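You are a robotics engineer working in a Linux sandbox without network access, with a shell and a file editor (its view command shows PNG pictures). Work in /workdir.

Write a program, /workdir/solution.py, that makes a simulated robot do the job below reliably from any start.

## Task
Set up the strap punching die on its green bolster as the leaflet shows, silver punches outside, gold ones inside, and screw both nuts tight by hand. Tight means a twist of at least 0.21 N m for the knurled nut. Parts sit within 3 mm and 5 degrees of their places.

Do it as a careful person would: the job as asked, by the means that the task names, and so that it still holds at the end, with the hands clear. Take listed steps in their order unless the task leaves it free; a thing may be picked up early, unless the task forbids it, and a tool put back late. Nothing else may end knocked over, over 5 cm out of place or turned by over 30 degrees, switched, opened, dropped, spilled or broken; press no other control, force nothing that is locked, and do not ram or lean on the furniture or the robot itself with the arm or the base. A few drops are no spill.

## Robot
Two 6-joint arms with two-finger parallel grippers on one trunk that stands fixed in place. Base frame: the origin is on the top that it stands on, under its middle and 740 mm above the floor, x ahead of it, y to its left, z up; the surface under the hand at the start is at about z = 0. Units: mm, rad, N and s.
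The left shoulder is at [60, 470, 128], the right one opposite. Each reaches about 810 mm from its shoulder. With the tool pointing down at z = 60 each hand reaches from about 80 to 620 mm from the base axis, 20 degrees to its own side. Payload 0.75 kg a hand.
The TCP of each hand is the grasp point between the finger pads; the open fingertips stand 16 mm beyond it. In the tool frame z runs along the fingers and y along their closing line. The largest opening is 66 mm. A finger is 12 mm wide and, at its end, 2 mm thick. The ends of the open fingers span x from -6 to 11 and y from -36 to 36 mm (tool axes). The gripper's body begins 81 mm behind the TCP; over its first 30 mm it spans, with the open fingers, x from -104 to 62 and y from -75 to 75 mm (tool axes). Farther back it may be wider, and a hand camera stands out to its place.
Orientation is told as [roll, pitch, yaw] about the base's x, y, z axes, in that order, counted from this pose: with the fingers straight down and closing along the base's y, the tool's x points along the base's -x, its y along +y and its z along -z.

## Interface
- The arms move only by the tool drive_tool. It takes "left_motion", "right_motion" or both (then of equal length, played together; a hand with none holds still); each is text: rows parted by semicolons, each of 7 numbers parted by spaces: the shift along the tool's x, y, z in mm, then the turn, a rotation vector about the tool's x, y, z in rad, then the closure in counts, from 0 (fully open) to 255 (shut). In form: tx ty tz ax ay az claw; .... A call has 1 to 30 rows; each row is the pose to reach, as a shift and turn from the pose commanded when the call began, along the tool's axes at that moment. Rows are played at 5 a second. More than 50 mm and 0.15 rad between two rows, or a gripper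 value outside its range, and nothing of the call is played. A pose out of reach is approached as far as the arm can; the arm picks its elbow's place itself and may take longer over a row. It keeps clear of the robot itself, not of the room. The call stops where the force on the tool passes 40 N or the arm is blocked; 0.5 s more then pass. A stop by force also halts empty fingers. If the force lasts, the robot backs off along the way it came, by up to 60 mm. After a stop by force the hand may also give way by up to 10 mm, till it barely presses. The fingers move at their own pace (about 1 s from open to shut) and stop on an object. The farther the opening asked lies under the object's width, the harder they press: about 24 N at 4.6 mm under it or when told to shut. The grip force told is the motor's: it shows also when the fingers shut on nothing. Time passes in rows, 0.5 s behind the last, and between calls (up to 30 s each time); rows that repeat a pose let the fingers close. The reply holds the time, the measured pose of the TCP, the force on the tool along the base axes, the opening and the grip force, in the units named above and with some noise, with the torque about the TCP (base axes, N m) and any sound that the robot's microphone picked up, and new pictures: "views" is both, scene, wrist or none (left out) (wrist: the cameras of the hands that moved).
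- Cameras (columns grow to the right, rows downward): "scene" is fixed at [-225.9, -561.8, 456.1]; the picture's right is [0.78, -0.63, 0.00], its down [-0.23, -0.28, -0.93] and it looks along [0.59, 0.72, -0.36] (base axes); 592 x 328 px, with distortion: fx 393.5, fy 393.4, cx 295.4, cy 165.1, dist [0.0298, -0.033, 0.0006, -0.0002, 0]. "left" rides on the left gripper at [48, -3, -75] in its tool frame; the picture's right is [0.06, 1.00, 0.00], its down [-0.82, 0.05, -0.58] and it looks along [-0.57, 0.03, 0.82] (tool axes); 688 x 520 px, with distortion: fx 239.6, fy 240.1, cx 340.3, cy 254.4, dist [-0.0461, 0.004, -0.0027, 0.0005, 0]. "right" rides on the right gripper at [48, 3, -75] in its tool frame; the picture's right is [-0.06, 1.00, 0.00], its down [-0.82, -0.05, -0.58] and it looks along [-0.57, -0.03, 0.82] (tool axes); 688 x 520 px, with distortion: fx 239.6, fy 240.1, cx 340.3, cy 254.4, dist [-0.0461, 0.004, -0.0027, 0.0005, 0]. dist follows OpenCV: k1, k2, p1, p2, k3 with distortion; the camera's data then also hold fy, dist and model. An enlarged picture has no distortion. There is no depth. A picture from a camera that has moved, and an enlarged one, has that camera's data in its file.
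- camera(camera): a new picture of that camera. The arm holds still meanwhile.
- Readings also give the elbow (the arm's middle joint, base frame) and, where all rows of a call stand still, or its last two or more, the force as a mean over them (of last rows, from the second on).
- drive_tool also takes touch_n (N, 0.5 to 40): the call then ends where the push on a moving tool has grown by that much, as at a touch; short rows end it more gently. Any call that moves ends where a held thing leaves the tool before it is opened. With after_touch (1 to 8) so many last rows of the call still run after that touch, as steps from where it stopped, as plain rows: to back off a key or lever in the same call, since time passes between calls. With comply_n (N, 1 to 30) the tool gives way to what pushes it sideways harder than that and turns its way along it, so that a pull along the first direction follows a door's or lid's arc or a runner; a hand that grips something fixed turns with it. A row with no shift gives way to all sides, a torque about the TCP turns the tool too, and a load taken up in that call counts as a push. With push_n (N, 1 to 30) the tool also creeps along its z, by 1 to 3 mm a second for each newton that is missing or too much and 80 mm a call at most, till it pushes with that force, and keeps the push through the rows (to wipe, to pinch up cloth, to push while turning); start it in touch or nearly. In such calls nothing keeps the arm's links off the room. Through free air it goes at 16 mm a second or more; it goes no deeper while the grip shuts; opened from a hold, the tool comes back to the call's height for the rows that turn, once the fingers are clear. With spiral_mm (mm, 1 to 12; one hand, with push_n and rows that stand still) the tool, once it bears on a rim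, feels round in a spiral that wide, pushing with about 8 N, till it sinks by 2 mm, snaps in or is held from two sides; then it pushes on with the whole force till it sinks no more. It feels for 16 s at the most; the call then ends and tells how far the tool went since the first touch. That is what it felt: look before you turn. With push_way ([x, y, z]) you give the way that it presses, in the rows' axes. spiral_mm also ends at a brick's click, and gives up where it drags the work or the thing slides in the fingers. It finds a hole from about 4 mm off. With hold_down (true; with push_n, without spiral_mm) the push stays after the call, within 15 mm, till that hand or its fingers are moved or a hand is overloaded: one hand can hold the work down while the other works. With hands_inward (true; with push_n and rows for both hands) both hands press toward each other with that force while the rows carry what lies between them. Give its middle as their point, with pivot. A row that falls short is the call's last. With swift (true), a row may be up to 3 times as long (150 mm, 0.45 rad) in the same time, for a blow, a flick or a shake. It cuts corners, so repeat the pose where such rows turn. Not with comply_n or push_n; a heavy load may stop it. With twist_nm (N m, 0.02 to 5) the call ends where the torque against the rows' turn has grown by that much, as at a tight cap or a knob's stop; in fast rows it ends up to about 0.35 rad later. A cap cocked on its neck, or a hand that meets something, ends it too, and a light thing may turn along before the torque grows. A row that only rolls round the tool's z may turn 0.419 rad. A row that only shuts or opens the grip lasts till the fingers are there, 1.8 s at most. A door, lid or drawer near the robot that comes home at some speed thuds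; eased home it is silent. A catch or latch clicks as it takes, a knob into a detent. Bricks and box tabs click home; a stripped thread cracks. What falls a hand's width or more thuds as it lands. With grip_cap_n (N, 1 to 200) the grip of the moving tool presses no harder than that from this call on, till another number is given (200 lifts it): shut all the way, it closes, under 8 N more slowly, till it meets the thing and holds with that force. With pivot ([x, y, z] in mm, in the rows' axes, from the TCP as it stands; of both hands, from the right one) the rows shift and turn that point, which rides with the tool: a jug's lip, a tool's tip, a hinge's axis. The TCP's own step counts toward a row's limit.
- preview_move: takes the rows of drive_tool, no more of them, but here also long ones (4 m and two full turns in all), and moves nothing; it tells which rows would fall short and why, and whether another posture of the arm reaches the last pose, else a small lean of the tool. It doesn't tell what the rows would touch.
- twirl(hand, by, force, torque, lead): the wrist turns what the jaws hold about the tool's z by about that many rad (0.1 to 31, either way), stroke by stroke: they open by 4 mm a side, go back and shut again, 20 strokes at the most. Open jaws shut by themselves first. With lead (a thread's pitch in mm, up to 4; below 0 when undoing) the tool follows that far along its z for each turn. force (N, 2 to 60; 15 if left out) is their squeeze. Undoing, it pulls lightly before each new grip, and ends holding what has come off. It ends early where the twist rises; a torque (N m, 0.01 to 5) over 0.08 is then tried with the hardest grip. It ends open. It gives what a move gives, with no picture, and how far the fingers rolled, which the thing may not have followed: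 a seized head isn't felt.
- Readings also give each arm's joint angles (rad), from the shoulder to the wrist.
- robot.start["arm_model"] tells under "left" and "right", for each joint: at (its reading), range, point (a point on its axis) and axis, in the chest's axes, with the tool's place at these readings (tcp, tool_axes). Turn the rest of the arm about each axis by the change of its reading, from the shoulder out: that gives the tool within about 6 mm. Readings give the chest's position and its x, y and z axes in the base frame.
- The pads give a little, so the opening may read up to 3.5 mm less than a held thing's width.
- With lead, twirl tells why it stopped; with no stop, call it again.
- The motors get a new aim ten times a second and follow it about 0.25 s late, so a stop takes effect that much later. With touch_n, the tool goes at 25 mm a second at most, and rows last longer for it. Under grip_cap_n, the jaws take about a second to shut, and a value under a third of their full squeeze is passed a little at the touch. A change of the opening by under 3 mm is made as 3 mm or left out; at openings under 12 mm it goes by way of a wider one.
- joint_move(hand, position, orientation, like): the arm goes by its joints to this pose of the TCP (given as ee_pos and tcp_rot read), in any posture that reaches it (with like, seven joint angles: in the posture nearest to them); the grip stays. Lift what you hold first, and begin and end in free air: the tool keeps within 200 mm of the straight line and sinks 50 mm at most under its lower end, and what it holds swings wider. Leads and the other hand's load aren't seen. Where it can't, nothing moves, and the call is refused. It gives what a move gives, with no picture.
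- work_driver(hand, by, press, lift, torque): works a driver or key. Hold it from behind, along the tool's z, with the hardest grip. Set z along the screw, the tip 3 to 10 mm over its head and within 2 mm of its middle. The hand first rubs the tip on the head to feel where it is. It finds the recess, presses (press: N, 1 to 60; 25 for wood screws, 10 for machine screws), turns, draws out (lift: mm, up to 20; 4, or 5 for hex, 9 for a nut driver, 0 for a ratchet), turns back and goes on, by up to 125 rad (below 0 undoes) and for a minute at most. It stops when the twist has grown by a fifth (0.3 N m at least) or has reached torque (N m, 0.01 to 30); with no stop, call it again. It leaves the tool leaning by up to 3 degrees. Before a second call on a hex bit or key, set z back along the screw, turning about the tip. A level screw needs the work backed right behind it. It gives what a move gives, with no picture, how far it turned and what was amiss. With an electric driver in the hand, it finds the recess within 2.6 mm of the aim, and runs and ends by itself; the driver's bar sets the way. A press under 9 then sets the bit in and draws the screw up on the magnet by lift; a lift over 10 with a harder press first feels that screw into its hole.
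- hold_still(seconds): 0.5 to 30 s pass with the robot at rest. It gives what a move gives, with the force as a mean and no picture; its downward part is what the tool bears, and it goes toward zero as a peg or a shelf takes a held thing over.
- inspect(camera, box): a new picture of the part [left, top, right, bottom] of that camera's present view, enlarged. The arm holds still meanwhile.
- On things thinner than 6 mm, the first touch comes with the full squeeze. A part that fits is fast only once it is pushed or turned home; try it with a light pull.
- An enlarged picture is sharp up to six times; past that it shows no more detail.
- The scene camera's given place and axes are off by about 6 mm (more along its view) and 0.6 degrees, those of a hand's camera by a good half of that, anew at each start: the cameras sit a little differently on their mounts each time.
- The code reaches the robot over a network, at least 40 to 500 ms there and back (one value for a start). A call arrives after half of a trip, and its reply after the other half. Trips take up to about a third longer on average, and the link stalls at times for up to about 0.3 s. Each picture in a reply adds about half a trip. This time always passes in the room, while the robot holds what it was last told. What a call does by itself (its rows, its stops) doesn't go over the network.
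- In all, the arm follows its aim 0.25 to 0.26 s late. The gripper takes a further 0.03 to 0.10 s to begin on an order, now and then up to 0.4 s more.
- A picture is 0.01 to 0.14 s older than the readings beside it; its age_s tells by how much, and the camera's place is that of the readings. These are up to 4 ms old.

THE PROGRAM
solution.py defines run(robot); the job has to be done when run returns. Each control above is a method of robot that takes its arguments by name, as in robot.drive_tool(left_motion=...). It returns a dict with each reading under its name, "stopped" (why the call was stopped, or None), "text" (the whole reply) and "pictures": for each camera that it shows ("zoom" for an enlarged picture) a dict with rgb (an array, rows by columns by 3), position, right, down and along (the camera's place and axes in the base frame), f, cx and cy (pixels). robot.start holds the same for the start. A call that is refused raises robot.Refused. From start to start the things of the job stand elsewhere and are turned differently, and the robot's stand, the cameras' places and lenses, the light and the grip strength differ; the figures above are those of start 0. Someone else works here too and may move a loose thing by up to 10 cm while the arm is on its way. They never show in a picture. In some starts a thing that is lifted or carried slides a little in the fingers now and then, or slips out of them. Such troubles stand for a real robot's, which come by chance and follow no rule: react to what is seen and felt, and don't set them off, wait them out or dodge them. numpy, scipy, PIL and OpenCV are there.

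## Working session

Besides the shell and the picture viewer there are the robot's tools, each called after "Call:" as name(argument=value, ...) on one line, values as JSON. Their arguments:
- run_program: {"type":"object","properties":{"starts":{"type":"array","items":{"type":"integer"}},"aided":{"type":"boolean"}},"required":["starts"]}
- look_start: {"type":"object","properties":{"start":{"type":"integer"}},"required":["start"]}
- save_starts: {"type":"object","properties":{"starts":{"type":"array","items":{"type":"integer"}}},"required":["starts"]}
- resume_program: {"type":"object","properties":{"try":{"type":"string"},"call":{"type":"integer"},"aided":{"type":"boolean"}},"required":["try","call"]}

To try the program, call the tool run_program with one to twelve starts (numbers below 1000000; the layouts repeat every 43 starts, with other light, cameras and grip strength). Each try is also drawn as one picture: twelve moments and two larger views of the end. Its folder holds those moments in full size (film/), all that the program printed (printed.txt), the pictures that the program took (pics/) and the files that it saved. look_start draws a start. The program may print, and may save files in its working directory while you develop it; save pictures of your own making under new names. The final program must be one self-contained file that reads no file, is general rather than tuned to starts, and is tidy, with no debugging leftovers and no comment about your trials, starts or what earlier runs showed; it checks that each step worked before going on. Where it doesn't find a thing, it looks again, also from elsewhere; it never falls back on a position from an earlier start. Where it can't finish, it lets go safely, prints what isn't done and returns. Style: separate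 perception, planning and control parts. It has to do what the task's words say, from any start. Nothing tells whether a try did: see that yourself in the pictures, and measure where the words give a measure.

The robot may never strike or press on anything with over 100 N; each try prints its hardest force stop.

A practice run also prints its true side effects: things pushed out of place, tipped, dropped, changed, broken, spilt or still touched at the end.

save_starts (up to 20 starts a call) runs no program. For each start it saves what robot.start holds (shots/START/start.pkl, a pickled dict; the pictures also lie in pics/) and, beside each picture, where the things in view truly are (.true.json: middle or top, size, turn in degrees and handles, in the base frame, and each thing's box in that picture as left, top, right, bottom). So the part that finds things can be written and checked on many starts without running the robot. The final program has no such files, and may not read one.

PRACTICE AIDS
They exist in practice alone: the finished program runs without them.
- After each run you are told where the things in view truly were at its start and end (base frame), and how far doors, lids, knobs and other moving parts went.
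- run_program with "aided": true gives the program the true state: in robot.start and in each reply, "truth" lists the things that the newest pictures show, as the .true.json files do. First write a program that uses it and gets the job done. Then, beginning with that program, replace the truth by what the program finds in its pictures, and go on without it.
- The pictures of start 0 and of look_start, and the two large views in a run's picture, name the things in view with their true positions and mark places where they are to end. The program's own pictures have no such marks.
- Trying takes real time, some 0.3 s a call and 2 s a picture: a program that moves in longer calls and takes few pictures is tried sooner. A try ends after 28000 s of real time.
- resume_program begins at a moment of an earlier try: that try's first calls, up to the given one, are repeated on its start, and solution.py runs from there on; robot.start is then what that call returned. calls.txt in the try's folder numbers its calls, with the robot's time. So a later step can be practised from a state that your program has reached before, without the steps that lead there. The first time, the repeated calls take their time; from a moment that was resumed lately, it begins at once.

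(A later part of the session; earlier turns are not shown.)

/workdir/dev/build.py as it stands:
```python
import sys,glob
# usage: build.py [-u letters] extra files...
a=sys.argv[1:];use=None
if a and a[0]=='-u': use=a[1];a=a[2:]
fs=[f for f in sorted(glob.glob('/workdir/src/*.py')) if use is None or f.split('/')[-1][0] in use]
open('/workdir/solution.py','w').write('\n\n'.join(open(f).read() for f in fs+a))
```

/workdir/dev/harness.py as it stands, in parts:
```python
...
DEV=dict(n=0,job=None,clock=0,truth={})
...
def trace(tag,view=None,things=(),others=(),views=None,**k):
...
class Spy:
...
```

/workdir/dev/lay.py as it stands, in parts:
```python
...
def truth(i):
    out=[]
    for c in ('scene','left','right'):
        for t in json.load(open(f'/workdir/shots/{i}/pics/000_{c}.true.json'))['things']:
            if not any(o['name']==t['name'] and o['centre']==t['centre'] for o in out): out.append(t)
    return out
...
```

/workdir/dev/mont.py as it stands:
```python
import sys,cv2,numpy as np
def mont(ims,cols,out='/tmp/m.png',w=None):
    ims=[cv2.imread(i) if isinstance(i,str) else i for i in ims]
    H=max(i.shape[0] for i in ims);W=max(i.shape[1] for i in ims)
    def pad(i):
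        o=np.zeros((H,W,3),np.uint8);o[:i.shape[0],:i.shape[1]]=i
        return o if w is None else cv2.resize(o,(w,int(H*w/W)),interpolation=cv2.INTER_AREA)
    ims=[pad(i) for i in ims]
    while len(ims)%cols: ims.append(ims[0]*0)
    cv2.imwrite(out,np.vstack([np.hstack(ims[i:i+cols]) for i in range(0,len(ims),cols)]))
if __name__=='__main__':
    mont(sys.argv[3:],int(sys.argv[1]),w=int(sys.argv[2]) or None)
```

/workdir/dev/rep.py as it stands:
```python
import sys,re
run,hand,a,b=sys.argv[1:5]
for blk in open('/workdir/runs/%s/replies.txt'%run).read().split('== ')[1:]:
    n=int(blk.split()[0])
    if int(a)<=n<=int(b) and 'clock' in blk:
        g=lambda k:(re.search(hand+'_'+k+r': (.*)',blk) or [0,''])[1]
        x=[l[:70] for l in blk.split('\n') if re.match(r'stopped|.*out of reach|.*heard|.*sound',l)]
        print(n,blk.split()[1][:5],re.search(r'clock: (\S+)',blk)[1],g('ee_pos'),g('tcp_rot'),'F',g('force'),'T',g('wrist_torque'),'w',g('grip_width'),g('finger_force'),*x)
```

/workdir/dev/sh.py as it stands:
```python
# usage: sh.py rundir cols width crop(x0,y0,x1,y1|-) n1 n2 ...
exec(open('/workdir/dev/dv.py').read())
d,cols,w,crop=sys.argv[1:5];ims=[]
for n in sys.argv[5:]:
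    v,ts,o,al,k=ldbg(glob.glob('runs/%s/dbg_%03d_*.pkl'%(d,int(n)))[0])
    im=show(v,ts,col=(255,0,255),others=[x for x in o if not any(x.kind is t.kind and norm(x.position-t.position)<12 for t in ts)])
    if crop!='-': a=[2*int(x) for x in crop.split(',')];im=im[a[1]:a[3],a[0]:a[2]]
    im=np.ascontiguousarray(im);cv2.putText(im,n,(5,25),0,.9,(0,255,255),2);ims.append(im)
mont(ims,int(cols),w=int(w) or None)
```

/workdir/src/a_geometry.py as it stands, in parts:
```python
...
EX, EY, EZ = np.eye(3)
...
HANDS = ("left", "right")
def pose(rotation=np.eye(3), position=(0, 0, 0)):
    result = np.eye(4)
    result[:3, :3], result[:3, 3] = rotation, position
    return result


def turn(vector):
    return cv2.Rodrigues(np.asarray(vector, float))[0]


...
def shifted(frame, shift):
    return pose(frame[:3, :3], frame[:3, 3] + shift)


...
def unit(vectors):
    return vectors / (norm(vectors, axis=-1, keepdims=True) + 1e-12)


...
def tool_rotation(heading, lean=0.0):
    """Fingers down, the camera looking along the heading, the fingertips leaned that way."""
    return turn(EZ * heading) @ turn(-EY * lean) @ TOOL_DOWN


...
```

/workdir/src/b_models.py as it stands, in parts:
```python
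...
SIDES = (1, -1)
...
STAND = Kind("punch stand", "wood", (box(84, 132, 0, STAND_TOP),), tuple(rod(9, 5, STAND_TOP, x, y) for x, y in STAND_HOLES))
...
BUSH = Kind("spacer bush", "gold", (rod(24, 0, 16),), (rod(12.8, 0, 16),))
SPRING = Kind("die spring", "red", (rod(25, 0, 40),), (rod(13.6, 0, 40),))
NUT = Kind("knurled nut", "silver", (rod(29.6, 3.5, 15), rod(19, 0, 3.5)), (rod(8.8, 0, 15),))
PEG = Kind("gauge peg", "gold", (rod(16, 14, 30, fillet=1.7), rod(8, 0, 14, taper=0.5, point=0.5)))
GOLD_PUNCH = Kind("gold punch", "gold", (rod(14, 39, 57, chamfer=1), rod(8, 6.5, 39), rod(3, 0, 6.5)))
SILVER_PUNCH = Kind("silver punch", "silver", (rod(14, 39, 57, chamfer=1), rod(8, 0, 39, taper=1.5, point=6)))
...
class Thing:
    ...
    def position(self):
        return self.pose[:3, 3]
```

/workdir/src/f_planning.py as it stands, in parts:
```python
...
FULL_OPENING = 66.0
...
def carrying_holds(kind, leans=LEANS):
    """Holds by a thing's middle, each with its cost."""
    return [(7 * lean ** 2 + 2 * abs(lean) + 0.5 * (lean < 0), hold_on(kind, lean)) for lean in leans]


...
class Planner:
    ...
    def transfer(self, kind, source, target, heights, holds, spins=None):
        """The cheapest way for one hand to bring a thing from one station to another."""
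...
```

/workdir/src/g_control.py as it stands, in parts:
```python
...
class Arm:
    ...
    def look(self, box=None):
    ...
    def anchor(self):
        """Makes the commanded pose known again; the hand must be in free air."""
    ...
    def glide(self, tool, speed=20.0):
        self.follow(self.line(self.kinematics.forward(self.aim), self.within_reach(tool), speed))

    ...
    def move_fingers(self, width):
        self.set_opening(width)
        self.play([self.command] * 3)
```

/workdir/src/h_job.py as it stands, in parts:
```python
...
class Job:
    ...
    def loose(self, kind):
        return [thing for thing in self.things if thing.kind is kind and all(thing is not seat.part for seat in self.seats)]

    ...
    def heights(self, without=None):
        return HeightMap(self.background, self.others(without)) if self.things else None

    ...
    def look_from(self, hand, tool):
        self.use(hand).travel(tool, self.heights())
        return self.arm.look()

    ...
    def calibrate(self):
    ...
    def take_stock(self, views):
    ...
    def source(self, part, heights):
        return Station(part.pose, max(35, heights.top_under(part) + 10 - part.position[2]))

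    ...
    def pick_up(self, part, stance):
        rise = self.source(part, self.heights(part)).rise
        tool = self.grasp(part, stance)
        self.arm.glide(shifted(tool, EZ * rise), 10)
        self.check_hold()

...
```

```bash
cd /workdir && python3 dev/rep.py 015_start4 right 536 562 | cut -c1-220; echo; python3 dev/rep.py 015_start4 left 450 470 | cut -c1-220; grep -A16 "^== 542 " runs/015_start4/replies.txt | cut -c1-250
```

```text
536 drive 1097.5 [312.6, -43.5, 144.0] [-0.024, -0.004, 1.045] F [1.0, 1.9, 4.6] T [-0.31, 0.07, 0.0] w 28.2 21.9
537 drive 1101.3 [313.2, -44.2, 139.6] [-0.028, -0.016, 1.044] F [-2.0, -2.8, -3.7] T [0.12, -0.19, 0.0] w 28.2 22.3
538 drive 1105.1 [313.6, -43.9, 140.5] [-0.026, -0.019, 1.044] F [0.8, 1.2, -0.7] T [-0.01, -0.01, -0.01] w 28.2 21.5
540 drive 1107.4 [313.2, -43.0, 129.7] [-0.026, 0.0, 1.042] F [0.3, 0.0, 3.7] T [-0.25, 0.21, 0.0] w 28.2 22.2
542 drive 1110.3 [332.4, -53.6, 126.8] [0.031, 0.032, -2.997] F [0.0, -0.2, 0.0] T [-0.1, 0.2, -0.01] w 0.0 17.2 stopped in row 6 (right hand): the held thing left the tool; the comma
543 drive 1113.7 [332.3, -54.0, 126.9] [0.038, -0.021, -1.796] F [-0.6, -0.8, -0.5] T [-0.06, -0.05, 0.03] w 0.0 16.9
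544 drive 1115.7 [350.0, -65.0, 127.3] [0.054, -0.019, -1.847] F [7.0, 0.5, 2.2] T [-0.24, 0.11, -0.09] w 40.2 0.1
545 drive 1118.5 [323.1, -21.5, 126.8] [-0.065, -0.07, 1.572] F [-8.3, -8.0, -2.5] T [-0.13, 0.16, -0.15] w 38.7 0.7 stopped in row 10 (right hand): the force on the tool passed its limit
547 drive 1122.8 [322.0, -34.8, 137.5] [-0.066, -0.07, 1.515] F [-1.9, 1.1, -3.1] T [0.09, -0.04, 0.01] w 42.0 1.2
548 drive 1126.6 [327.9, -42.3, 137.3] [-0.066, -0.051, 1.525] F [-2.1, -3.1, -1.9] T [0.05, -0.07, 0.01] w 41.4 0.1
549 drive 1130.5 [322.6, -40.4, 136.9] [-0.06, -0.042, 1.543] F [0.9, 1.7, 1.6] T [-0.07, -0.09, 0.01] w 41.4 0.3
550 drive 1132.4 [321.4, -40.2, 136.6] [-0.056, -0.042, 1.545] F [-1.7, -1.2, 0.6] T [-0.11, 0.04, -0.03] w 0.0 11.5
551 drive 1134.2 [321.4, -40.1, 136.4] [-0.061, -0.04, 1.548] F [-1.0, -3.9, 7.9] T [-0.02, 0.05, 0.02] w 0.0 12.6
552 drive 1136.8 [328.3, -45.3, 136.2] [0.056, 0.042, -1.793] F [-0.1, -5.0, 6.7] T [-0.22, 0.24, -0.03] w 0.0 11.8
553 drive 1138.9 [335.1, -47.1, 136.4] [0.061, 0.05, -1.805] F [4.2, -0.7, 9.3] T [0.01, 0.08, -0.01] w 41.1 0.2
554 drive 1142.5 [320.6, -40.7, 130.1] [0.014, 0.058, -2.473] F [1.3, 1.4, 2.0] T [-0.19, 0.01, 0.01] w 42.0 0.1
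556 drive 1146.8 [318.8, -41.7, 126.1] [0.014, 0.051, -2.461] F [3.3, 4.8, -0.3] T [-0.15, 0.05, -0.03] w 42.0 0.1
557 drive 1150.6 [318.5, -40.5, 128.9] [0.019, 0.056, -2.461] F [1.9, 2.9, 1.6] T [-0.31, 0.02, 0.02] w 42.0 0.1
558 drive 1154.4 [316.6, -40.0, 126.7] [0.014, 0.052, -2.457] F [0.0, 2.1, -1.3] T [0.02, -0.1, 0.05] w 42.0 0.1
559 drive 1156.2 [316.5, -40.4, 126.8] [0.017, 0.052, -2.457] F [-1.0, 0.6, -0.4] T [-0.09, 0.02, 0.01] w 28.8 21.3
560 drive 1158.0 [316.6, -40.4, 126.9] [0.018, 0.049, -2.458] F [-2.0, -4.4, 1.1] T [-0.23, 0.06, -0.03] w 28.8 22.4
561 drive 1162.0 [314.6, -39.8, 125.4] [0.04, 0.021, -1.759] F [-4.9, -8.9, -0.5] T [-0.22, 0.02, -0.01] w 28.2 22.1
562 drive 1163.6 [315.1, -39.1, 125.4] [0.04, 0.026, -1.768] F [-6.0, -9.7, -3.2] T [0.24, -0.25, 0.03] w 41.4 0.0

451 drive 902.7 [315.9, 133.8, 143.0] [-0.005, 0.03, -0.988] F [-2.1, 1.6, -3.0] T [-0.28, -0.1, 0.03] w 28.5 22.0
453 drive 905.0 [316.3, 133.0, 133.2] [-0.007, 0.049, -0.988] F [-3.0, 3.9, 5.3] T [0.18, 0.09, -0.02] w 28.5 21.7
455 drive 907.3 [316.5, 132.3, 127.0] [-0.01, 0.065, -0.988] F [-3.3, 5.1, 4.0] T [-0.28, -0.21, 0.01] w 28.5 22.2
457 drive 910.3 [297.7, 119.5, 124.0] [0.075, -0.012, 1.152] F [-0.6, 1.9, 0.6] T [0.04, -0.04, 0.0] w 0.0 17.4 stopped in row 7 (left hand): the held thing left the tool; the comman
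458 drive 913.8 [296.9, 118.7, 124.4] [-0.002, -0.077, 2.59] F [-0.3, -0.3, -0.2] T [0.19, 0.02, -0.03] w 0.0 17.5
459 drive 915.8 [281.1, 106.9, 124.6] [0.018, -0.077, 2.536] F [-4.3, -6.7, 0.0] T [0.1, -0.03, -0.12] w 40.2 0.0
460 drive 919.4 [289.8, 107.0, 125.3] [0.051, -0.033, 1.829] F [4.4, -13.9, 0.1] T [0.25, 0.07, -0.46] w 42.0 0.7
462 drive 923.7 [317.2, 131.0, 132.7] [0.012, -0.009, 1.904] F [3.4, -4.2, -1.2] T [0.01, 0.06, 0.02] w 42.0 0.1
463 drive 927.5 [316.6, 133.0, 133.9] [0.012, -0.009, 1.9] F [0.0, -0.5, -1.3] T [-0.12, -0.01, 0.02] w 42.0 0.1
464 drive 931.3 [316.8, 132.8, 130.8] [0.014, -0.012, 1.906] F [0.1, 1.0, -1.6] T [-0.03, -0.11, -0.01] w 42.0 0.0
465 drive 932.9 [316.3, 132.7, 130.9] [0.016, -0.012, 1.906] F [-2.7, 2.3, -0.4] T [-0.19, -0.2, 0.03] w 29.1 22.0
466 drive 934.7 [316.3, 132.7, 130.9] [0.016, -0.012, 1.906] F [0.8, -1.8, 9.1] T [0.23, 0.31, 0.0] w 29.1 21.8
467 drive 938.5 [316.1, 132.4, 129.3] [0.0, -0.025, 2.637] F [-0.3, 1.6, 5.2] T [-0.01, 0.18, 0.08] w 29.1 22.0
468 drive 940.1 [316.4, 132.6, 128.9] [-0.003, -0.024, 2.634] F [-1.6, 2.4, 2.4] T [0.14, 0.21, 0.04] w 42.0 0.1
469 drive 943.6 [316.2, 132.1, 127.9] [0.016, -0.021, 1.939] F [-2.0, 2.1, 0.0] T [0.09, 0.03, 0.0] w 42.0 0.0
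== 542 drive_tool {'right_motion': '..', 'views': 'none'}
clock: 1110.3
left_ee_pos: [255.7, 441.8, 254.5]
left_tcp_rot: [-0.005, 0.035, 0.051]
left_force: [0.5, 0.5, 0.2]
left_wrist_torque: [0.03, 0.03, 0.04]
left_grip_width: 66.0
left_finger_force: 0.0
left_joint angles: [0.131, -0.508, 0.0, 1.962, 0.012, 1.721, 0.183]
left_elbow: [-32.9, 482.0, 419.2]
right_ee_pos: [332.4, -53.6, 126.8]
right_tcp_rot: [0.031, 0.032, -2.997]
right_force: [0.0, -0.2, 0.0]
right_wrist_torque: [-0.1, 0.2, -0.01]
right_grip_width: 0.0
right_finger_force: 17.2
right_joint angles: [1.009, 0.517, 0.0, 1.164, -0.044, 1.463, -2.272]
```

```bash
cd /workdir && diff -rq src keep/src_015; grep -l "left the tool" runs/*/replies.txt | tr '\n' ' '; echo; grep -H "slipped\|left the tool" runs/*/printed.txt | cut -c1-170; python3 - <<'E'
import glob,re
for f in sorted(glob.glob('/workdir/runs/*/replies.txt')):
    B=open(f).read().split('== ')[1:]
    for i,b in enumerate(B):
        if 'left the tool' in b:
            h='left' if '(left hand)' in b else 'right'
            g=lambda b,k:(re.search(h+'_'+k+r': (.*)',b) or [0,''])[1]
            p=[x for x in B[:i] if 'clock' in x][-1]
            print(f.split('/')[3],b.split()[0],h,re.search(r'stopped in row \d+',b)[0],g(p,'ee_pos'),g(p,'grip_width'),'->',g(b,'ee_pos'),re.search(r'clock: (\S+)',p)[1],re.search(r'clock: (\S+)',b)[1])
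E
```

```text
runs/010_start2/replies.txt runs/014_start7/replies.txt runs/015_start0/replies.txt runs/015_start1/replies.txt runs/015_start3/replies.txt runs/015_start4/replies.txt runs/015_start5/replies.txt runs/015_start7/replies.txt 
runs/010_start2/printed.txt:Setback: the right arm was stopped: stopped in row 1 (right hand): the held thing left the tool; the commanded pose is now the measured one
runs/014_start7/printed.txt:Setback: the right arm did not arrive: stopped in row 6 (right hand): the held thing left the tool; the commanded pose is now the measured one
runs/015_start1/printed.txt:Setback: the left arm did not arrive: stopped in row 6 (left hand): the held thing left the tool; the commanded pose is now the measured one
runs/015_start7/printed.txt:Setback: the left arm did not arrive: stopped in row 5 (left hand): the held thing left the tool; the commanded pose is now the measured one
010_start2 419 right stopped in row 1 [435.9, -122.5, 42.3] 30.2 -> [438.1, -120.6, 51.4] 915.5 918.2
014_start7 70 right stopped in row 6 [168.5, 23.5, 20.1] 38.9 -> [169.8, 26.0, 53.4] 225.7 228.7
015_start0 521 right stopped in row 6 [315.9, -1.5, 126.0] 28.3 -> [335.8, -13.3, 124.7] 980.0 982.5
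015_start1 212 left stopped in row 6 [354.0, 153.5, 21.2] 23.0 -> [354.5, 153.4, 57.2] 393.7 396.0
015_start1 584 right stopped in row 6 [316.5, -101.7, 127.9] 28.3 -> [334.8, -114.7, 126.2] 959.7 962.0
015_start1 720 left stopped in row 6 [314.8, 77.5, 132.5] 28.6 -> [296.1, 67.6, 130.9] 1213.7 1216.1
015_start3 679 left stopped in row 6 [314.1, 30.1, 129.4] 28.3 -> [294.5, 19.5, 128.4] 1300.2 1302.9
015_start4 457 left stopped in row 7 [316.5, 132.3, 127.0] 28.5 -> [297.7, 119.5, 124.0] 907.3 910.3
015_start4 542 right stopped in row 6 [313.2, -43.0, 129.7] 28.2 -> [332.4, -53.6, 126.8] 1107.4 1110.3
015_start5 595 left stopped in row 6 [313.9, 77.7, 124.4] 28.9 -> [293.1, 65.1, 122.6] 1026.4 1028.9
015_start7 355 left stopped in row 5 [243.7, 340.0, 70.1] 23.4 -> [243.2, 340.4, 154.5] 754.7 758.6
```

```bash
cd /workdir && for s in 5 3; do awk '/plan kind=silver/{c++} c==1' runs/015_start$s/trace.txt | grep -v "pick\|seat " | cut -d' ' -f1,4- | sed 's/hold=None//; s/sought=[0-9]*//; s/dq=.*//' | cut -c1-120 | head -n 38; done
```

```text
192 plan kind=silver punch y=-48.00 cost=0.09 to=[316.18 -54.95  30.  ] drag=False how=('right', 0)
195 down miss=[ 0.11 -0.22  0.64]
197 grip opening=12.60 miss=[-0.25 -1.15 -0.68]
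198 hand support=0.86   change=[ 0.11 -0.08 -0.33 -0.07  0.63  0.  ]
199 hand support=0.75   change=[ 0.61  0.23 -0.8  -0.08 -0.16 -0.01]
201 line error=1.64 miss=[-1.64 -0.06  0.02  0.3  -0.23  0.05] 
202 hand support=0.77   change=[ 0.24  0.28 -0.01 -0.02 -0.09 -0.  ]
204 line error=1.19 miss=[-0.78 -0.9   0.04  0.07  0.05 -0.22] 
205 hand support=0.84   change=[ 0.03  0.11 -0.32 -0.03 -0.03 -0.  ]
207 line error=0.41 miss=[ 0.4  -0.05  0.05  0.11 -0.06  0.13] 
208 hand support=0.79   change=[-0.19 -0.19 -0.15 -0.03 -0.03  0.  ]
210 depth at=[ 0.75  0.75 21.84] tilt=0.30
211 dip depth=-1.84 force=[-6.6, -12.6, 6.7]
212 hand support=0.82   change=[-0.12 -0.05  0.01 -0.11 -0.    0.  ]
214 depth at=[ 0.87  1.03 21.58] tilt=0.20
215 dip depth=-1.58 force=[-4.2, -7.1, 14.6]
216 hand support=0.75   change=[ 0.48  0.29  0.03 -0.05  0.03 -0.01]
218 line error=0.42 miss=[ 0.2   0.37  0.06  0.16  0.3  -0.08] 
219 hand support=0.85   change=[-0.98 -0.05  1.2  -0.01  0.34  0.  ]
221 depth at=[ 0.68  1.66 20.58] tilt=0.06
222 dip depth=-0.58 force=[-3.0, -5.5, 7.7]
223 hand support=0.81   change=[ 0.43 -0.03 -0.95 -0.18 -0.11  0.  ]
225 depth at=[ 0.69  1.48 21.47] tilt=0.27
226 dip depth=-1.47 force=[-0.2, 0.3, 16.3]
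227 hand support=0.76   change=[ 0.41  0.19 -0.3   0.1   0.03 -0.01]
229 line error=0.83 miss=[ 0.75  0.37  0.06  0.1   0.36 -0.03] 
230 hand support=0.80   change=[-0.06 -0.32 -0.06 -0.06  0.07  0.  ]
232 depth at=[ 0.57  1.17 22.7 ] tilt=0.38
233 dip depth=-2.70 force=[-3.7, -7.1, 5.9]
234 hand support=0.72   change=[ 0.02 -0.01 -0.04 -0.01  0.16 -0.  ]
236 depth at=[ 0.7   1.26 21.93] tilt=0.32
237 dip depth=-1.93 force=[-5.1, -9.1, 13.2]
238 hand support=0.74   change=[-0.21 -0.14 -0.04  0.   -0.05  0.  ]
240 line error=0.41 miss=[-0.06  0.4   0.04 -0.01  0.55 -0.22] 
241 hand support=0.81   change=[-0.14  0.41  1.42 -0.01  0.28 -0.01]
243 depth at=[ 0.24  1.15 20.33] tilt=0.61
244 dip depth=-0.33 force=[-3.4, -8.0, 8.4]
245 hand support=0.79   change=[ 0.06  0.04 -0.02  0.05  0.04 -0.  ]
248 plan kind=silver punch y=-48.00 cost=0.46 to=[ 315.24 -105.69   30.  ] drag=False how=('right', 0)
251 down miss=[0.12 0.11 1.46]
253 grip opening=12.60 miss=[-0.28  0.2   0.86]
254 hand support=0.77   change=[-0.75  0.12  1.26  0.11  0.66 -0.  ]
255 hand support=0.86   change=[ 1.07  0.37 -2.42 -0.23 -1.29 -0.01]
257 line error=1.25 miss=[-1.18  0.42  0.04  0.72 -0.96  0.04] 
258 hand support=0.64   change=[-0.01 -0.21 -0.14 -0.05  0.75 -0.  ]
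260 line error=1.56 miss=[-0.71 -1.39  0.08 -0.15  1.03  0.13] 
261 hand support=0.86   change=[-0.23 -0.18  0.02 -0.12 -0.87  0.  ]
263 line error=1.40 miss=[ 1.4  -0.04  0.02  0.29 -1.26  0.05] 
264 hand support=0.68   change=[ 0.12 -0.1  -0.08 -0.04  1.09 -0.  ]
266 line error=1.85 miss=[-1.54 -1.04  0.07 -0.59  1.21 -0.04] 
267 hand support=0.85   change=[-1.03 -0.13  2.83  0.21  0.35 -0.  ]
269 line error=2.84 miss=[ 2.66  0.99  0.01 -0.05 -0.53 -0.09] 
270 hand support=0.78   change=[ 0.28 -0.07 -0.23 -0.08 -0.03  0.  ]
272 line error=1.46 miss=[ 1.45 -0.2   0.02 -0.17 -0.28  0.05] 
273 hand support=0.75   change=[-0.41  0.32  0.28 -0.02 -0.   -0.01]
275 line error=1.40 miss=[ 1.34  0.39  0.03  0.64  0.05 -0.05] 
276 hand support=0.78   change=[ 1.2  -0.17 -2.21 -0.04 -1.07  0.  ]
278 depth at=[-0.35 -0.27 19.2 ] tilt=1.16
279 dip depth=0.80 force=[-0.5, -0.2, 2.9]
280 hand support=0.84   change=[ 0.08  0.22 -0.22 -0.01 -0.4  -0.  ]
282 depth at=[-0.43 -0.04 13.26] tilt=1.30
283 dip depth=6.74 force=[0.7, -0.2, 3.2]
284 home miss=[-0.11  0.16  5.03] force=[2.1, 2.4, 12.0]
286 check support=0.84 off=[-0.26 -0.12  0.66 -0.52  0.46  0.  ]
```

```bash
cd /workdir && python3 dev/sh.py 015_start5 2 1400 - 205 212 219 223 && python3 dev/rep.py 015_start5 right 316 345 | cut -c1-150
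```

```text
316 drive 556.3 [318.8, -59.7, 118.0] [-0.058, 0.038, 1.602] F [1.0, 1.5, 5.0] T [-0.31, 0.16, -0.04] w 12.6 33.1
317 drive 560.0 [319.4, -60.0, 110.7] [-0.066, 0.03, 1.607] F [2.3, 4.8, -2.0] T [0.0, 0.04, -0.06] w 12.6 33.1
318 drive 563.6 [319.2, -59.4, 111.8] [-0.068, 0.028, 1.608] F [2.1, 3.0, -1.5] T [-0.06, -0.07, 0.0] w 12.6 33.1
321 drive 567.8 [320.8, -58.6, 115.0] [-0.072, 0.031, 1.602] F [-1.7, -3.7, -2.9] T [0.22, -0.11, 0.02] w 12.6 33.2
324 drive 571.9 [321.1, -57.3, 114.6] [-0.073, 0.031, 1.608] F [0.7, 3.2, 0.8] T [-0.18, 0.1, 0.0] w 12.6 32.9
327 drive 574.0 [321.0, -57.2, 104.6] [-0.063, 0.049, 1.608] F [-6.6, -12.6, 6.7] T [0.29, -0.01, 0.0] w 12.6 33.4
330 drive 576.2 [321.3, -57.0, 104.6] [-0.061, 0.051, 1.606] F [-4.2, -7.1, 14.6] T [-0.2, 0.35, -0.04] w 12.6 33.3
333 drive 577.7 [321.0, -56.8, 111.0] [-0.07, 0.037, 1.607] F [4.9, 8.8, -3.7] T [0.15, -0.19, 0.05] w 12.6 32.7
334 drive 581.3 [320.9, -56.9, 113.2] [-0.07, 0.037, 1.604] F [-1.4, -2.6, -2.7] T [0.13, -0.13, 0.01] w 12.6 33.2
337 drive 583.5 [321.2, -56.8, 104.5] [-0.063, 0.047, 1.604] F [-3.0, -5.5, 7.7] T [-0.02, 0.16, 0.01] w 12.6 33.1
340 drive 585.6 [321.4, -56.6, 104.5] [-0.063, 0.049, 1.604] F [-0.2, 0.3, 16.3] T [-0.31, 0.41, -0.07] w 12.6 33.3
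343 drive 587.1 [321.4, -56.0, 109.8] [-0.068, 0.039, 1.604] F [4.2, 5.9, -5.0] T [0.23, -0.22, 0.02] w 12.6 33.2
344 drive 590.8 [321.3, -56.4, 111.8] [-0.07, 0.037, 1.605] F [0.3, -2.1, -3.8] T [0.25, -0.13, 0.01] w 12.6 33.3
```

View /tmp/m.png

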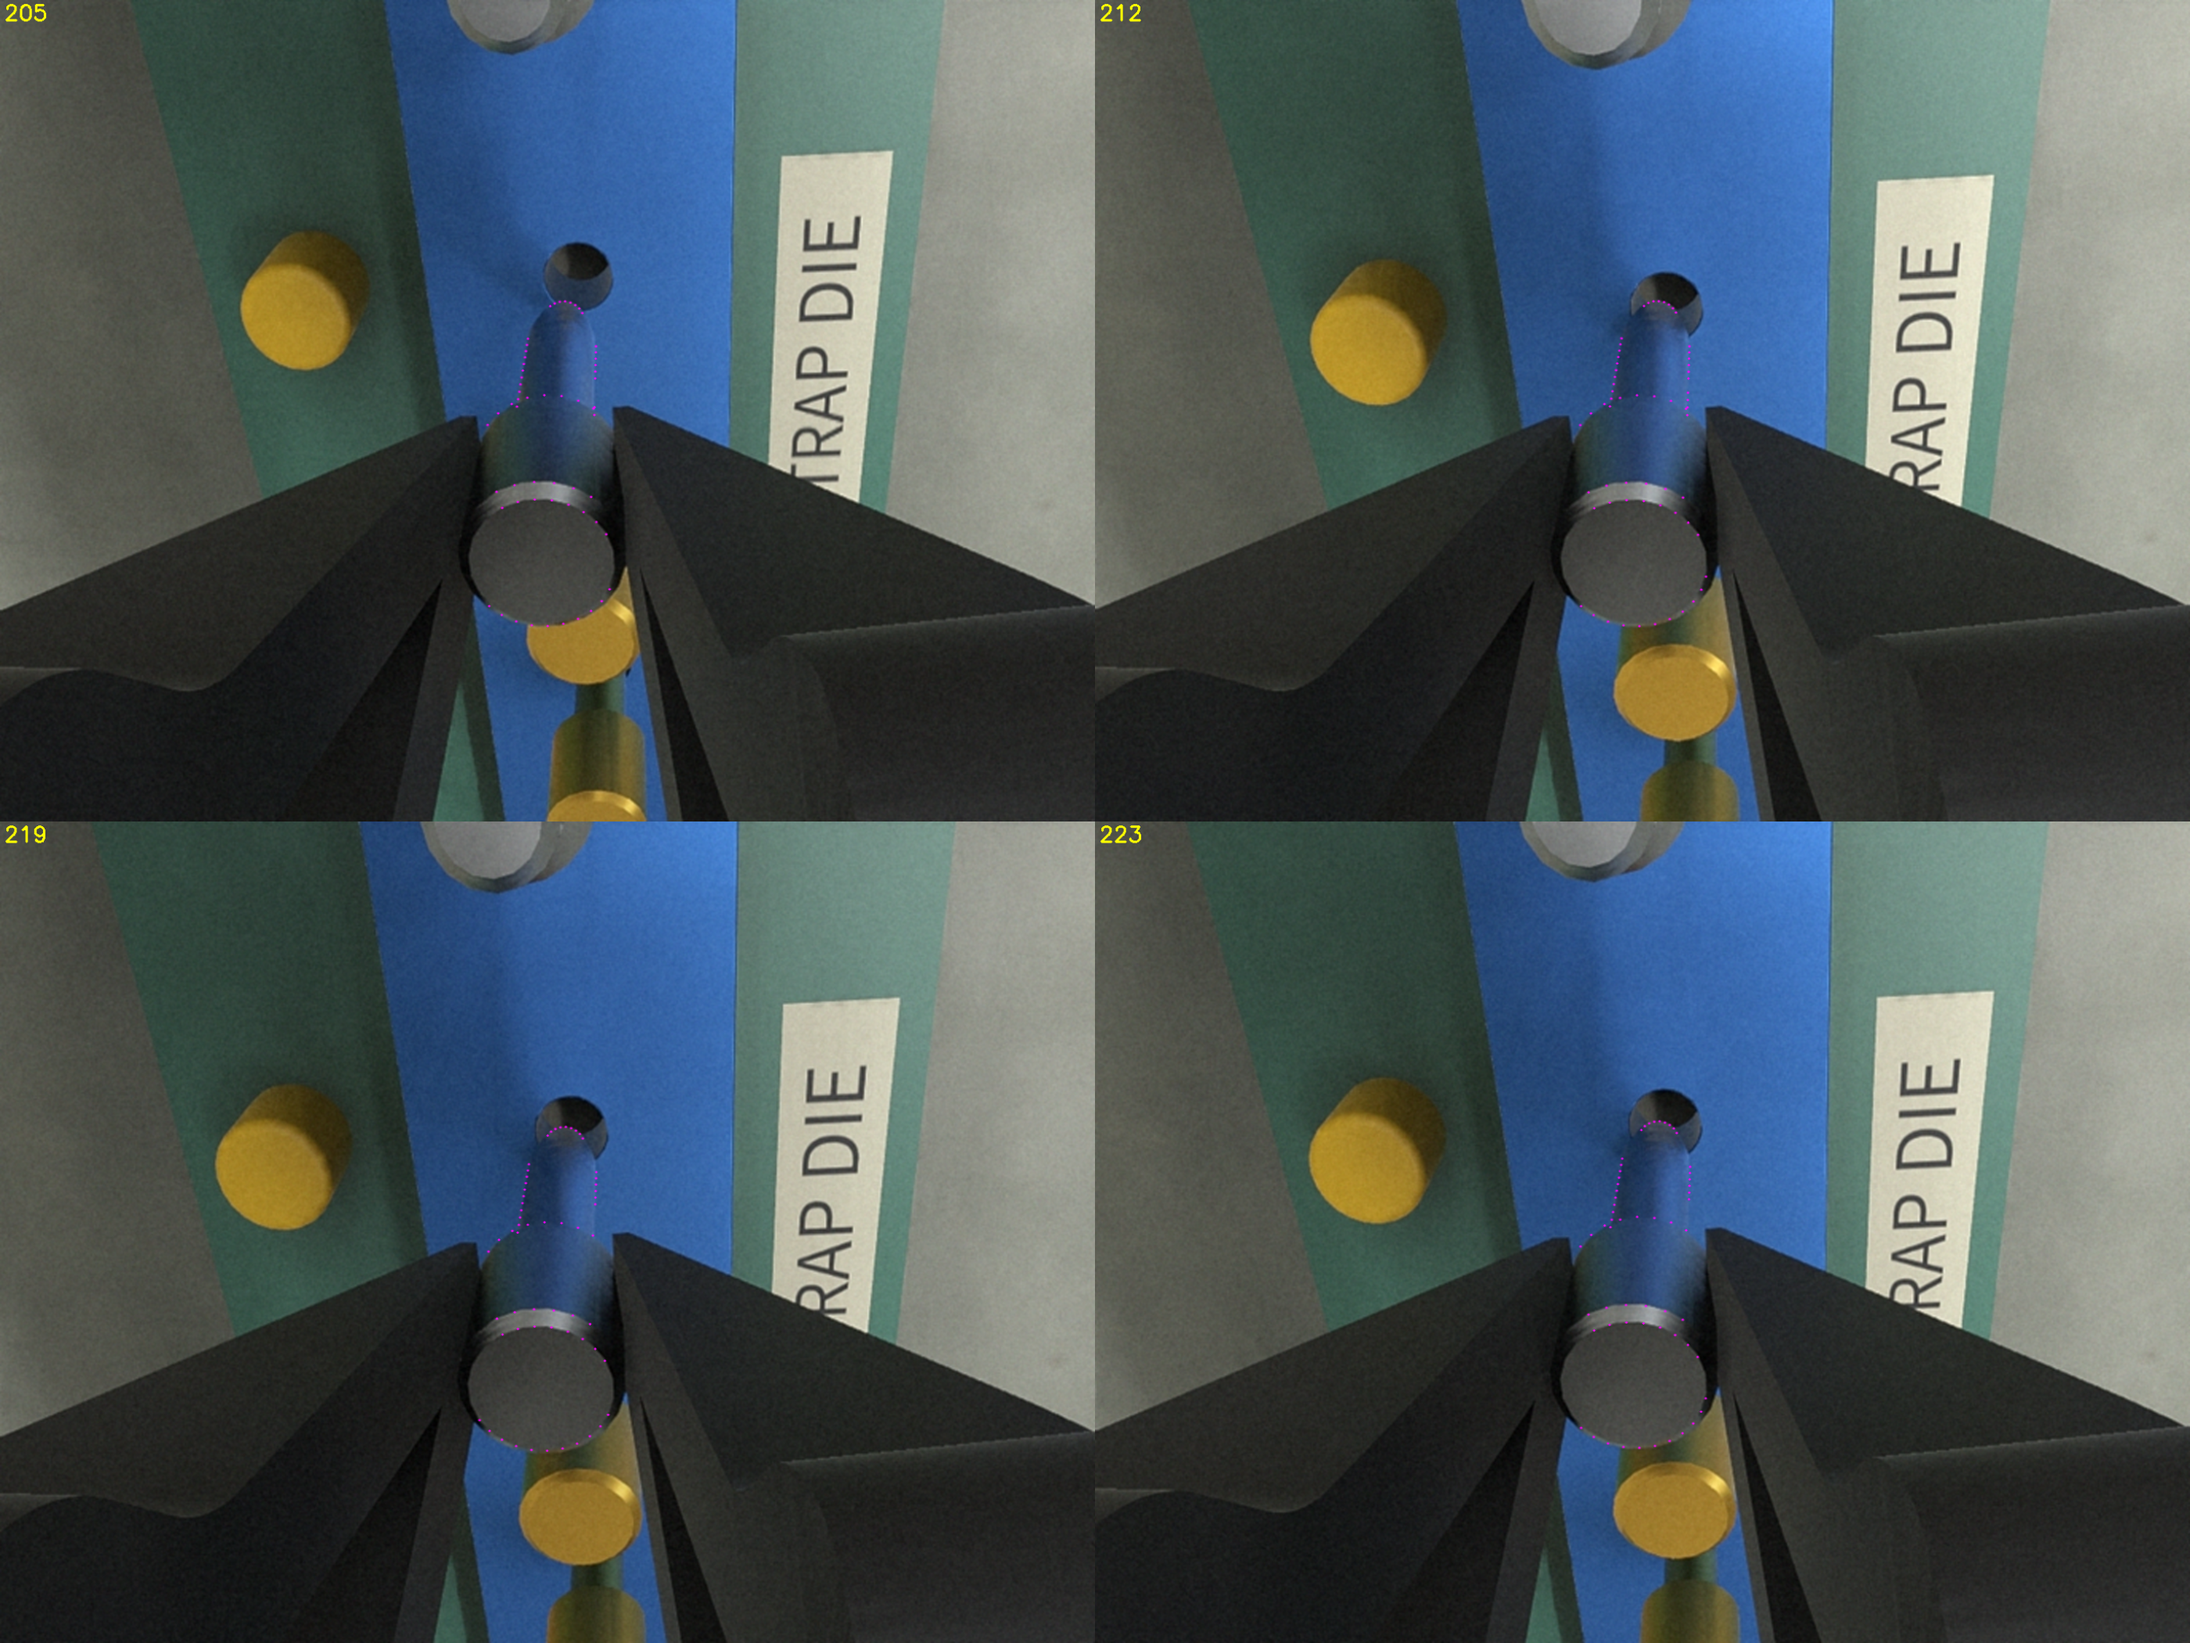

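```bash
cd /workdir && cat dev/dv.py | head -30; cat > dev/drop1.py <<'E'
def run(robot):
    DEV['start']=robot.start;j=DEV['job']=Job(Spy(robot));j.take_stock(j.calibrate())
    rng=np.random.default_rng(int(robot.start['left_ee_pos'][0]*10))
    for i,kind in enumerate((SILVER_PUNCH,PEG,GOLD_PUNCH,SILVER_PUNCH,SPRING,BUSH,NUT)):
        try:
            part=j.loose(kind)[0];seat=[s for s in j.seats if s.kind is kind][int(part.position[1]<0)]
            h=j.heights(part);leg=j.planner.transfer(kind,j.source(part,h),j.source(part,h),h,carrying_holds(kind))
            j.pick_up(part,leg.take);arm=j.arm
            t=shifted(arm.tool,EZ*rng.uniform(5,40));arm.glide(t)
            if i in(2,3): 
                s=j.loose(STAND)[0].position;d=unit((np.array([200,np.sign(s[1])*200,0])-s)*(1,1,0));arm.glide(shifted(t,d*rng.uniform(90,130)))
            if i>4: arm.glide(t@pose(turn(EY*0.7*(1 if i==5 else -1))))
            arm.move_fingers(FULL_OPENING);j.part=None;j.things.remove(part)
            arm.glide(shifted(arm.tool,EZ*50));arm.look()
        except Exception as e: print(kind.name,repr(e));j.arm.anchor();j.part=None
    views=[];truth={}
    for hand in HANDS:
        side=SIDES[HANDS.index(hand)]
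        for x,y,z,lean in j.SURVEY:
            views.append(j.look_from(hand,pose(tool_rotation(0,lean),(x,y*side,z))))
            truth[len(views)]=j.arm.reading.get('truth')
    trace('survey',views=views);pickle.dump(truth,open('truth.pkl','wb'))
E
python3 dev/build.py dev/harness.py dev/drop1.py
```

```text
import sys,glob,pickle,time
sys.path.insert(0,'/workdir/dev')
for _f in sorted(glob.glob('/workdir/src/*.py')): exec(compile(open(_f).read(),_f,'exec'))
from mont import mont
np.set_printoptions(precision=2,suppress=True,linewidth=190)
def rtool(r,h): return pose(Rotation.from_euler('xyz',r[h+'_tcp_rot']).as_matrix()@TOOL_DOWN,r[h+'_ee_pos'])
def kins(s): return {h:Kinematics(s['arm_model'][h],s['chest position']) for h in HANDS}
def mkview(r,h,K,pic=None): T=rtool(r,h);return View(pic or r['pictures'][h],h,K[h].inverse(T),T,r[h+'_grip_width'])
def logviews(path):
    log=pickle.load(open(path,'rb'));K=kins(log[0][2]);last=dict(log[0][2]);vs=[];tr={}
    for n,k,r in log:
        last.update(r)
        for t in r.get('truth',[]):
            if not any(norm(np.array(t['centre'])-o['centre'])<5 for o in tr.setdefault(t['name'],[])): tr[t['name']].append(t)
        for c,p in r.get('pictures',{}).items():
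            h=k.get('camera') if c=='zoom' else c
            if h in HANDS: vs.append(mkview(last,h,K,p))
    return vs,K,tr
def dots(v,P,im=None,k=2,col=(0,0,255),r=1.0):
    if im is None: im=cv2.resize(v.rgb[...,::-1],None,fx=k,fy=k,interpolation=cv2.INTER_CUBIC)
    for u in v.project(P):
        if abs(u).max()<3000: cv2.circle(im,tuple(int(a) for a in ((u+.5)*k-.5)*16),int(r*14),col,-1,cv2.LINE_AA,4)
    return im
def show(v,things,im=None,k=2,col=(0,0,255),others=()):
    eye=v.camera[:3,3]
    for t in things:
        P=apply(t.pose,kind_edges(t.kind,apply(inv(t.pose),eye)).points);P=P[v.shows(P)];P=P[in_sight(P,eye,list(things)+list(others))];im=dots(v,P,im,k,col)
    return im
def loadcal(d):
    vs,K,tr=logviews(d+'/log.pkl');c=pickle.load(open(d+'/cal.pkl','rb'));C=Calibration(K);C.values=c['values'];[setattr(v,'tint',c['tints'][v.hand]) for v in vs];return [C.correct(v) for v in vs],C,c['tints'],tr
```

Call:
run_program(starts=[2,6,8,9], aided=true)

```text
start 2: the program ran to its end; ended at 294 s after 137 calls; force stops 0; side effects: none; picture: runs/016_start2/film.png
truly, at the start (base frame, mm): cutting pad middle [119.0, 119.0, 6.0], turned 106.0 degrees; guide plate middle [432.0, 261.0, 6.0], turned 97.0 degrees; striker bar middle [437.0, -124.0, 5.0], turned -82.0 degrees; wide hole punch middle [329.0, -141.0, 34.0], turned -98.0 degrees; fine hole punch middle [323.0, -184.0, 34.0], turned -98.0 degrees; fine hole punch middle [280.0, -134.0, 34.0], turned -98.0 degrees; wide hole punch middle [267.0, -221.0, 34.0], turned -98.0 degrees; gauge peg middle [274.0, -177.0, 45.0], turned -98.0 degrees; spacer bush middle [207.0, 38.0, 8.0], turned -163.0 degrees; die spring middle [239.0, 83.0, 20.0], turned 87.0 degrees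; gauge peg middle [317.0, -228.0, 45.0], turned -98.0 degrees; spacer bush middle [400.0, 412.0, 8.0], turned -150.0 degrees; die spring middle [433.0, 32.0, 20.0], turned -59.0 degrees; knurled nut middle [47.0, -96.0, 8.0], turned -19.0 degrees; knurled nut middle [294.0, -307.0, 8.0], turned 28.0 degrees; punch stand middle [298.0, -181.0, 22.0], turned -98.0 degrees
truly, at the end (base frame, mm): cutting pad middle [119.0, 119.0, 6.0], turned 106.0 degrees; guide plate middle [432.0, 261.0, 6.0], turned 97.0 degrees; striker bar middle [437.0, -124.0, 5.0], turned -82.0 degrees; wide hole punch middle [329.0, -141.0, 34.0], turned -98.0 degrees; fine hole punch middle [323.0, -184.0, 34.0], turned -98.0 degrees; fine hole punch middle [280.0, -134.0, 34.0], turned -98.0 degrees; wide hole punch middle [267.0, -221.0, 34.0], turned -98.0 degrees; gauge peg middle [274.0, -177.0, 45.0], turned -98.0 degrees; spacer bush middle [207.0, 38.0, 8.0], turned -163.0 degrees; die spring middle [239.0, 83.0, 20.0], turned 87.0 degrees; gauge peg middle [317.0, -228.0, 45.0], turned -98.0 degrees; spacer bush middle [358.0, 415.0, 11.0], turned -95.0 degrees; die spring middle [433.0, 33.0, 20.0], turned -63.0 degrees; knurled nut middle [47.0, -96.0, 8.0], turned -19.0 degrees; knurled nut middle [290.0, -262.0, 8.0], turned -20.0 degrees; punch stand middle [298.0, -180.0, 22.0], turned -98.0 degrees
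silver punch IndexError('list index out of range')
gauge peg IndexError('list index out of range')
gold punch IndexError('list index out of range')
silver punch IndexError('list index out of range')

start 6: the program ran to its end; ended at 311 s after 166 calls; force stops 0; side effects: none; picture: runs/016_start6/film.png
truly, at the start (base frame, mm): cutting pad middle [372.0, 215.0, 6.0], turned 60.0 degrees; guide plate middle [427.0, -42.0, 6.0], turned -89.0 degrees; striker bar middle [151.0, -256.0, 5.0], turned 96.0 degrees; wide hole punch middle [364.0, -280.0, 34.0], turned -50.0 degrees; fine hole punch middle [392.0, -314.0, 34.0], turned -50.0 degrees; fine hole punch middle [326.0, -312.0, 34.0], turned -50.0 degrees; wide hole punch middle [382.0, -380.0, 34.0], turned -50.0 degrees; gauge peg middle [354.0, -346.0, 45.0], turned -50.0 degrees; spacer bush middle [252.0, -46.0, 8.0], turned -105.0 degrees; die spring middle [311.0, 45.0, 20.0], turned -164.0 degrees; gauge peg middle [420.0, -348.0, 45.0], turned -50.0 degrees; spacer bush middle [256.0, 46.0, 8.0], turned -23.0 degrees; die spring middle [461.0, 183.0, 20.0], turned 145.0 degrees; knurled nut middle [231.0, -218.0, 8.0], turned -12.0 degrees; knurled nut middle [257.0, -360.0, 8.0], turned -85.0 degrees; punch stand middle [373.0, -330.0, 22.0], turned -50.0 degrees
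truly, at the end (base frame, mm): cutting pad middle [372.0, 215.0, 6.0], turned 60.0 degrees; guide plate middle [427.0, -42.0, 6.0], turned -89.0 degrees; striker bar middle [151.0, -256.0, 5.0], turned 96.0 degrees; wide hole punch middle [370.0, -266.0, 34.0], turned 2.0 degrees; fine hole punch middle [402.0, -296.0, 34.0], turned -82.0 degrees; fine hole punch middle [336.0, -302.0, 34.0], turned -24.0 degrees; wide hole punch middle [399.0, -363.0, 34.0], turned -29.0 degrees; gauge peg middle [371.0, -396.0, 8.0], turned -143.0 degrees; spacer bush middle [210.0, -17.0, 11.0], turned -156.0 degrees; die spring middle [311.0, 45.0, 20.0], turned -164.0 degrees; gauge peg middle [434.0, -327.0, 45.0], turned -29.0 degrees; spacer bush middle [256.0, 46.0, 8.0], turned -23.0 degrees; die spring middle [459.0, 186.0, 20.0], turned 140.0 degrees; knurled nut middle [232.0, -227.0, 8.0], turned -20.0 degrees; knurled nut middle [257.0, -360.0, 8.0], turned -85.0 degrees; punch stand middle [385.0, -315.0, 22.0], turned -44.0 degrees
gold punch Setback('the gold punch is not where it was')
silver punch Setback('the silver punch is not where it was')
knurled nut Setback('the right arm did not arrive: stopped in row 6 (right hand): the held thing left the tool; the commanded pose is now the measured one')

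start 8: the program ran to its end; ended at 350 s after 190 calls; force stops 0; side effects: none; picture: runs/016_start8/film.png
truly, at the start (base frame, mm): cutting pad middle [175.0, 192.0, 6.0], turned -171.0 degrees; guide plate middle [429.0, 160.0, 6.0], turned -118.0 degrees; striker bar middle [462.0, -333.0, 5.0], turned 95.0 degrees; wide hole punch middle [377.0, -331.0, 34.0], turned -109.0 degrees; fine hole punch middle [362.0, -373.0, 34.0], turned -109.0 degrees; fine hole punch middle [330.0, -315.0, 34.0], turned -109.0 degrees; wide hole punch middle [300.0, -398.0, 34.0], turned -109.0 degrees; gauge peg middle [315.0, -356.0, 45.0], turned -109.0 degrees; spacer bush middle [197.0, 8.0, 8.0], turned 102.0 degrees; die spring middle [387.0, -146.0, 20.0], turned -161.0 degrees; gauge peg middle [348.0, -414.0, 45.0], turned -109.0 degrees; spacer bush middle [174.0, -141.0, 8.0], turned -88.0 degrees; die spring middle [253.0, 47.0, 20.0], turned 129.0 degrees; knurled nut middle [141.0, -223.0, 8.0], turned 147.0 degrees; knurled nut middle [206.0, -415.0, 8.0], turned 63.0 degrees; punch stand middle [339.0, -365.0, 22.0], turned -109.0 degrees
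truly, at the end (base frame, mm): cutting pad middle [175.0, 192.0, 6.0], turned -171.0 degrees; guide plate middle [429.0, 160.0, 6.0], turned -118.0 degrees; striker bar middle [462.0, -333.0, 5.0], turned 95.0 degrees; wide hole punch middle [307.0, -256.0, 29.0], turned -140.0 degrees; fine hole punch middle [360.0, -377.0, 34.0], turned 172.0 degrees; fine hole punch middle [226.0, -190.0, 6.0], turned -145.0 degrees; wide hole punch middle [299.0, -401.0, 34.0], turned -63.0 degrees; gauge peg middle [313.0, -360.0, 45.0], turned -132.0 degrees; spacer bush middle [182.0, -52.0, 11.0], turned 166.0 degrees; die spring middle [387.0, -146.0, 20.0], turned -161.0 degrees; gauge peg middle [345.0, -419.0, 45.0], turned -95.0 degrees; spacer bush middle [174.0, -141.0, 8.0], turned -88.0 degrees; die spring middle [253.0, 49.0, 20.0], turned 134.0 degrees; knurled nut middle [149.0, -206.0, 8.0], turned -170.0 degrees; knurled nut middle [206.0, -415.0, 8.0], turned 63.0 degrees; punch stand middle [337.0, -369.0, 22.0], turned -110.0 degrees
gauge peg Setback('the gauge peg is not where it was')

start 9: the program ran to its end; ended at 349 s after 199 calls; force stops 0; side effects: none; picture: runs/016_start9/film.png
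truly, at the start (base frame, mm): cutting pad middle [202.0, -137.0, 6.0], turned 87.0 degrees; guide plate middle [389.0, 65.0, 6.0], turned 156.0 degrees; striker bar middle [413.0, -198.0, 5.0], turned -113.0 degrees; wide hole punch middle [315.0, -348.0, 34.0], turned -101.0 degrees; fine hole punch middle [307.0, -391.0, 34.0], turned -101.0 degrees; fine hole punch middle [266.0, -338.0, 34.0], turned -101.0 degrees; wide hole punch middle [250.0, -425.0, 34.0], turned -101.0 degrees; gauge peg middle [258.0, -382.0, 45.0], turned -101.0 degrees; spacer bush middle [453.0, -34.0, 8.0], turned 119.0 degrees; die spring middle [408.0, 165.0, 20.0], turned -48.0 degrees; gauge peg middle [299.0, -434.0, 45.0], turned -101.0 degrees; spacer bush middle [309.0, 177.0, 8.0], turned -108.0 degrees; die spring middle [217.0, 192.0, 20.0], turned -124.0 degrees; punch stand middle [282.0, -386.0, 22.0], turned -101.0 degrees; slotted loop middle [260.0, -520.0, 24.0], turned -1.0 degrees; slotted loop middle [350.0, -520.0, 24.0], turned 1.0 degrees
truly, at the end (base frame, mm):
```

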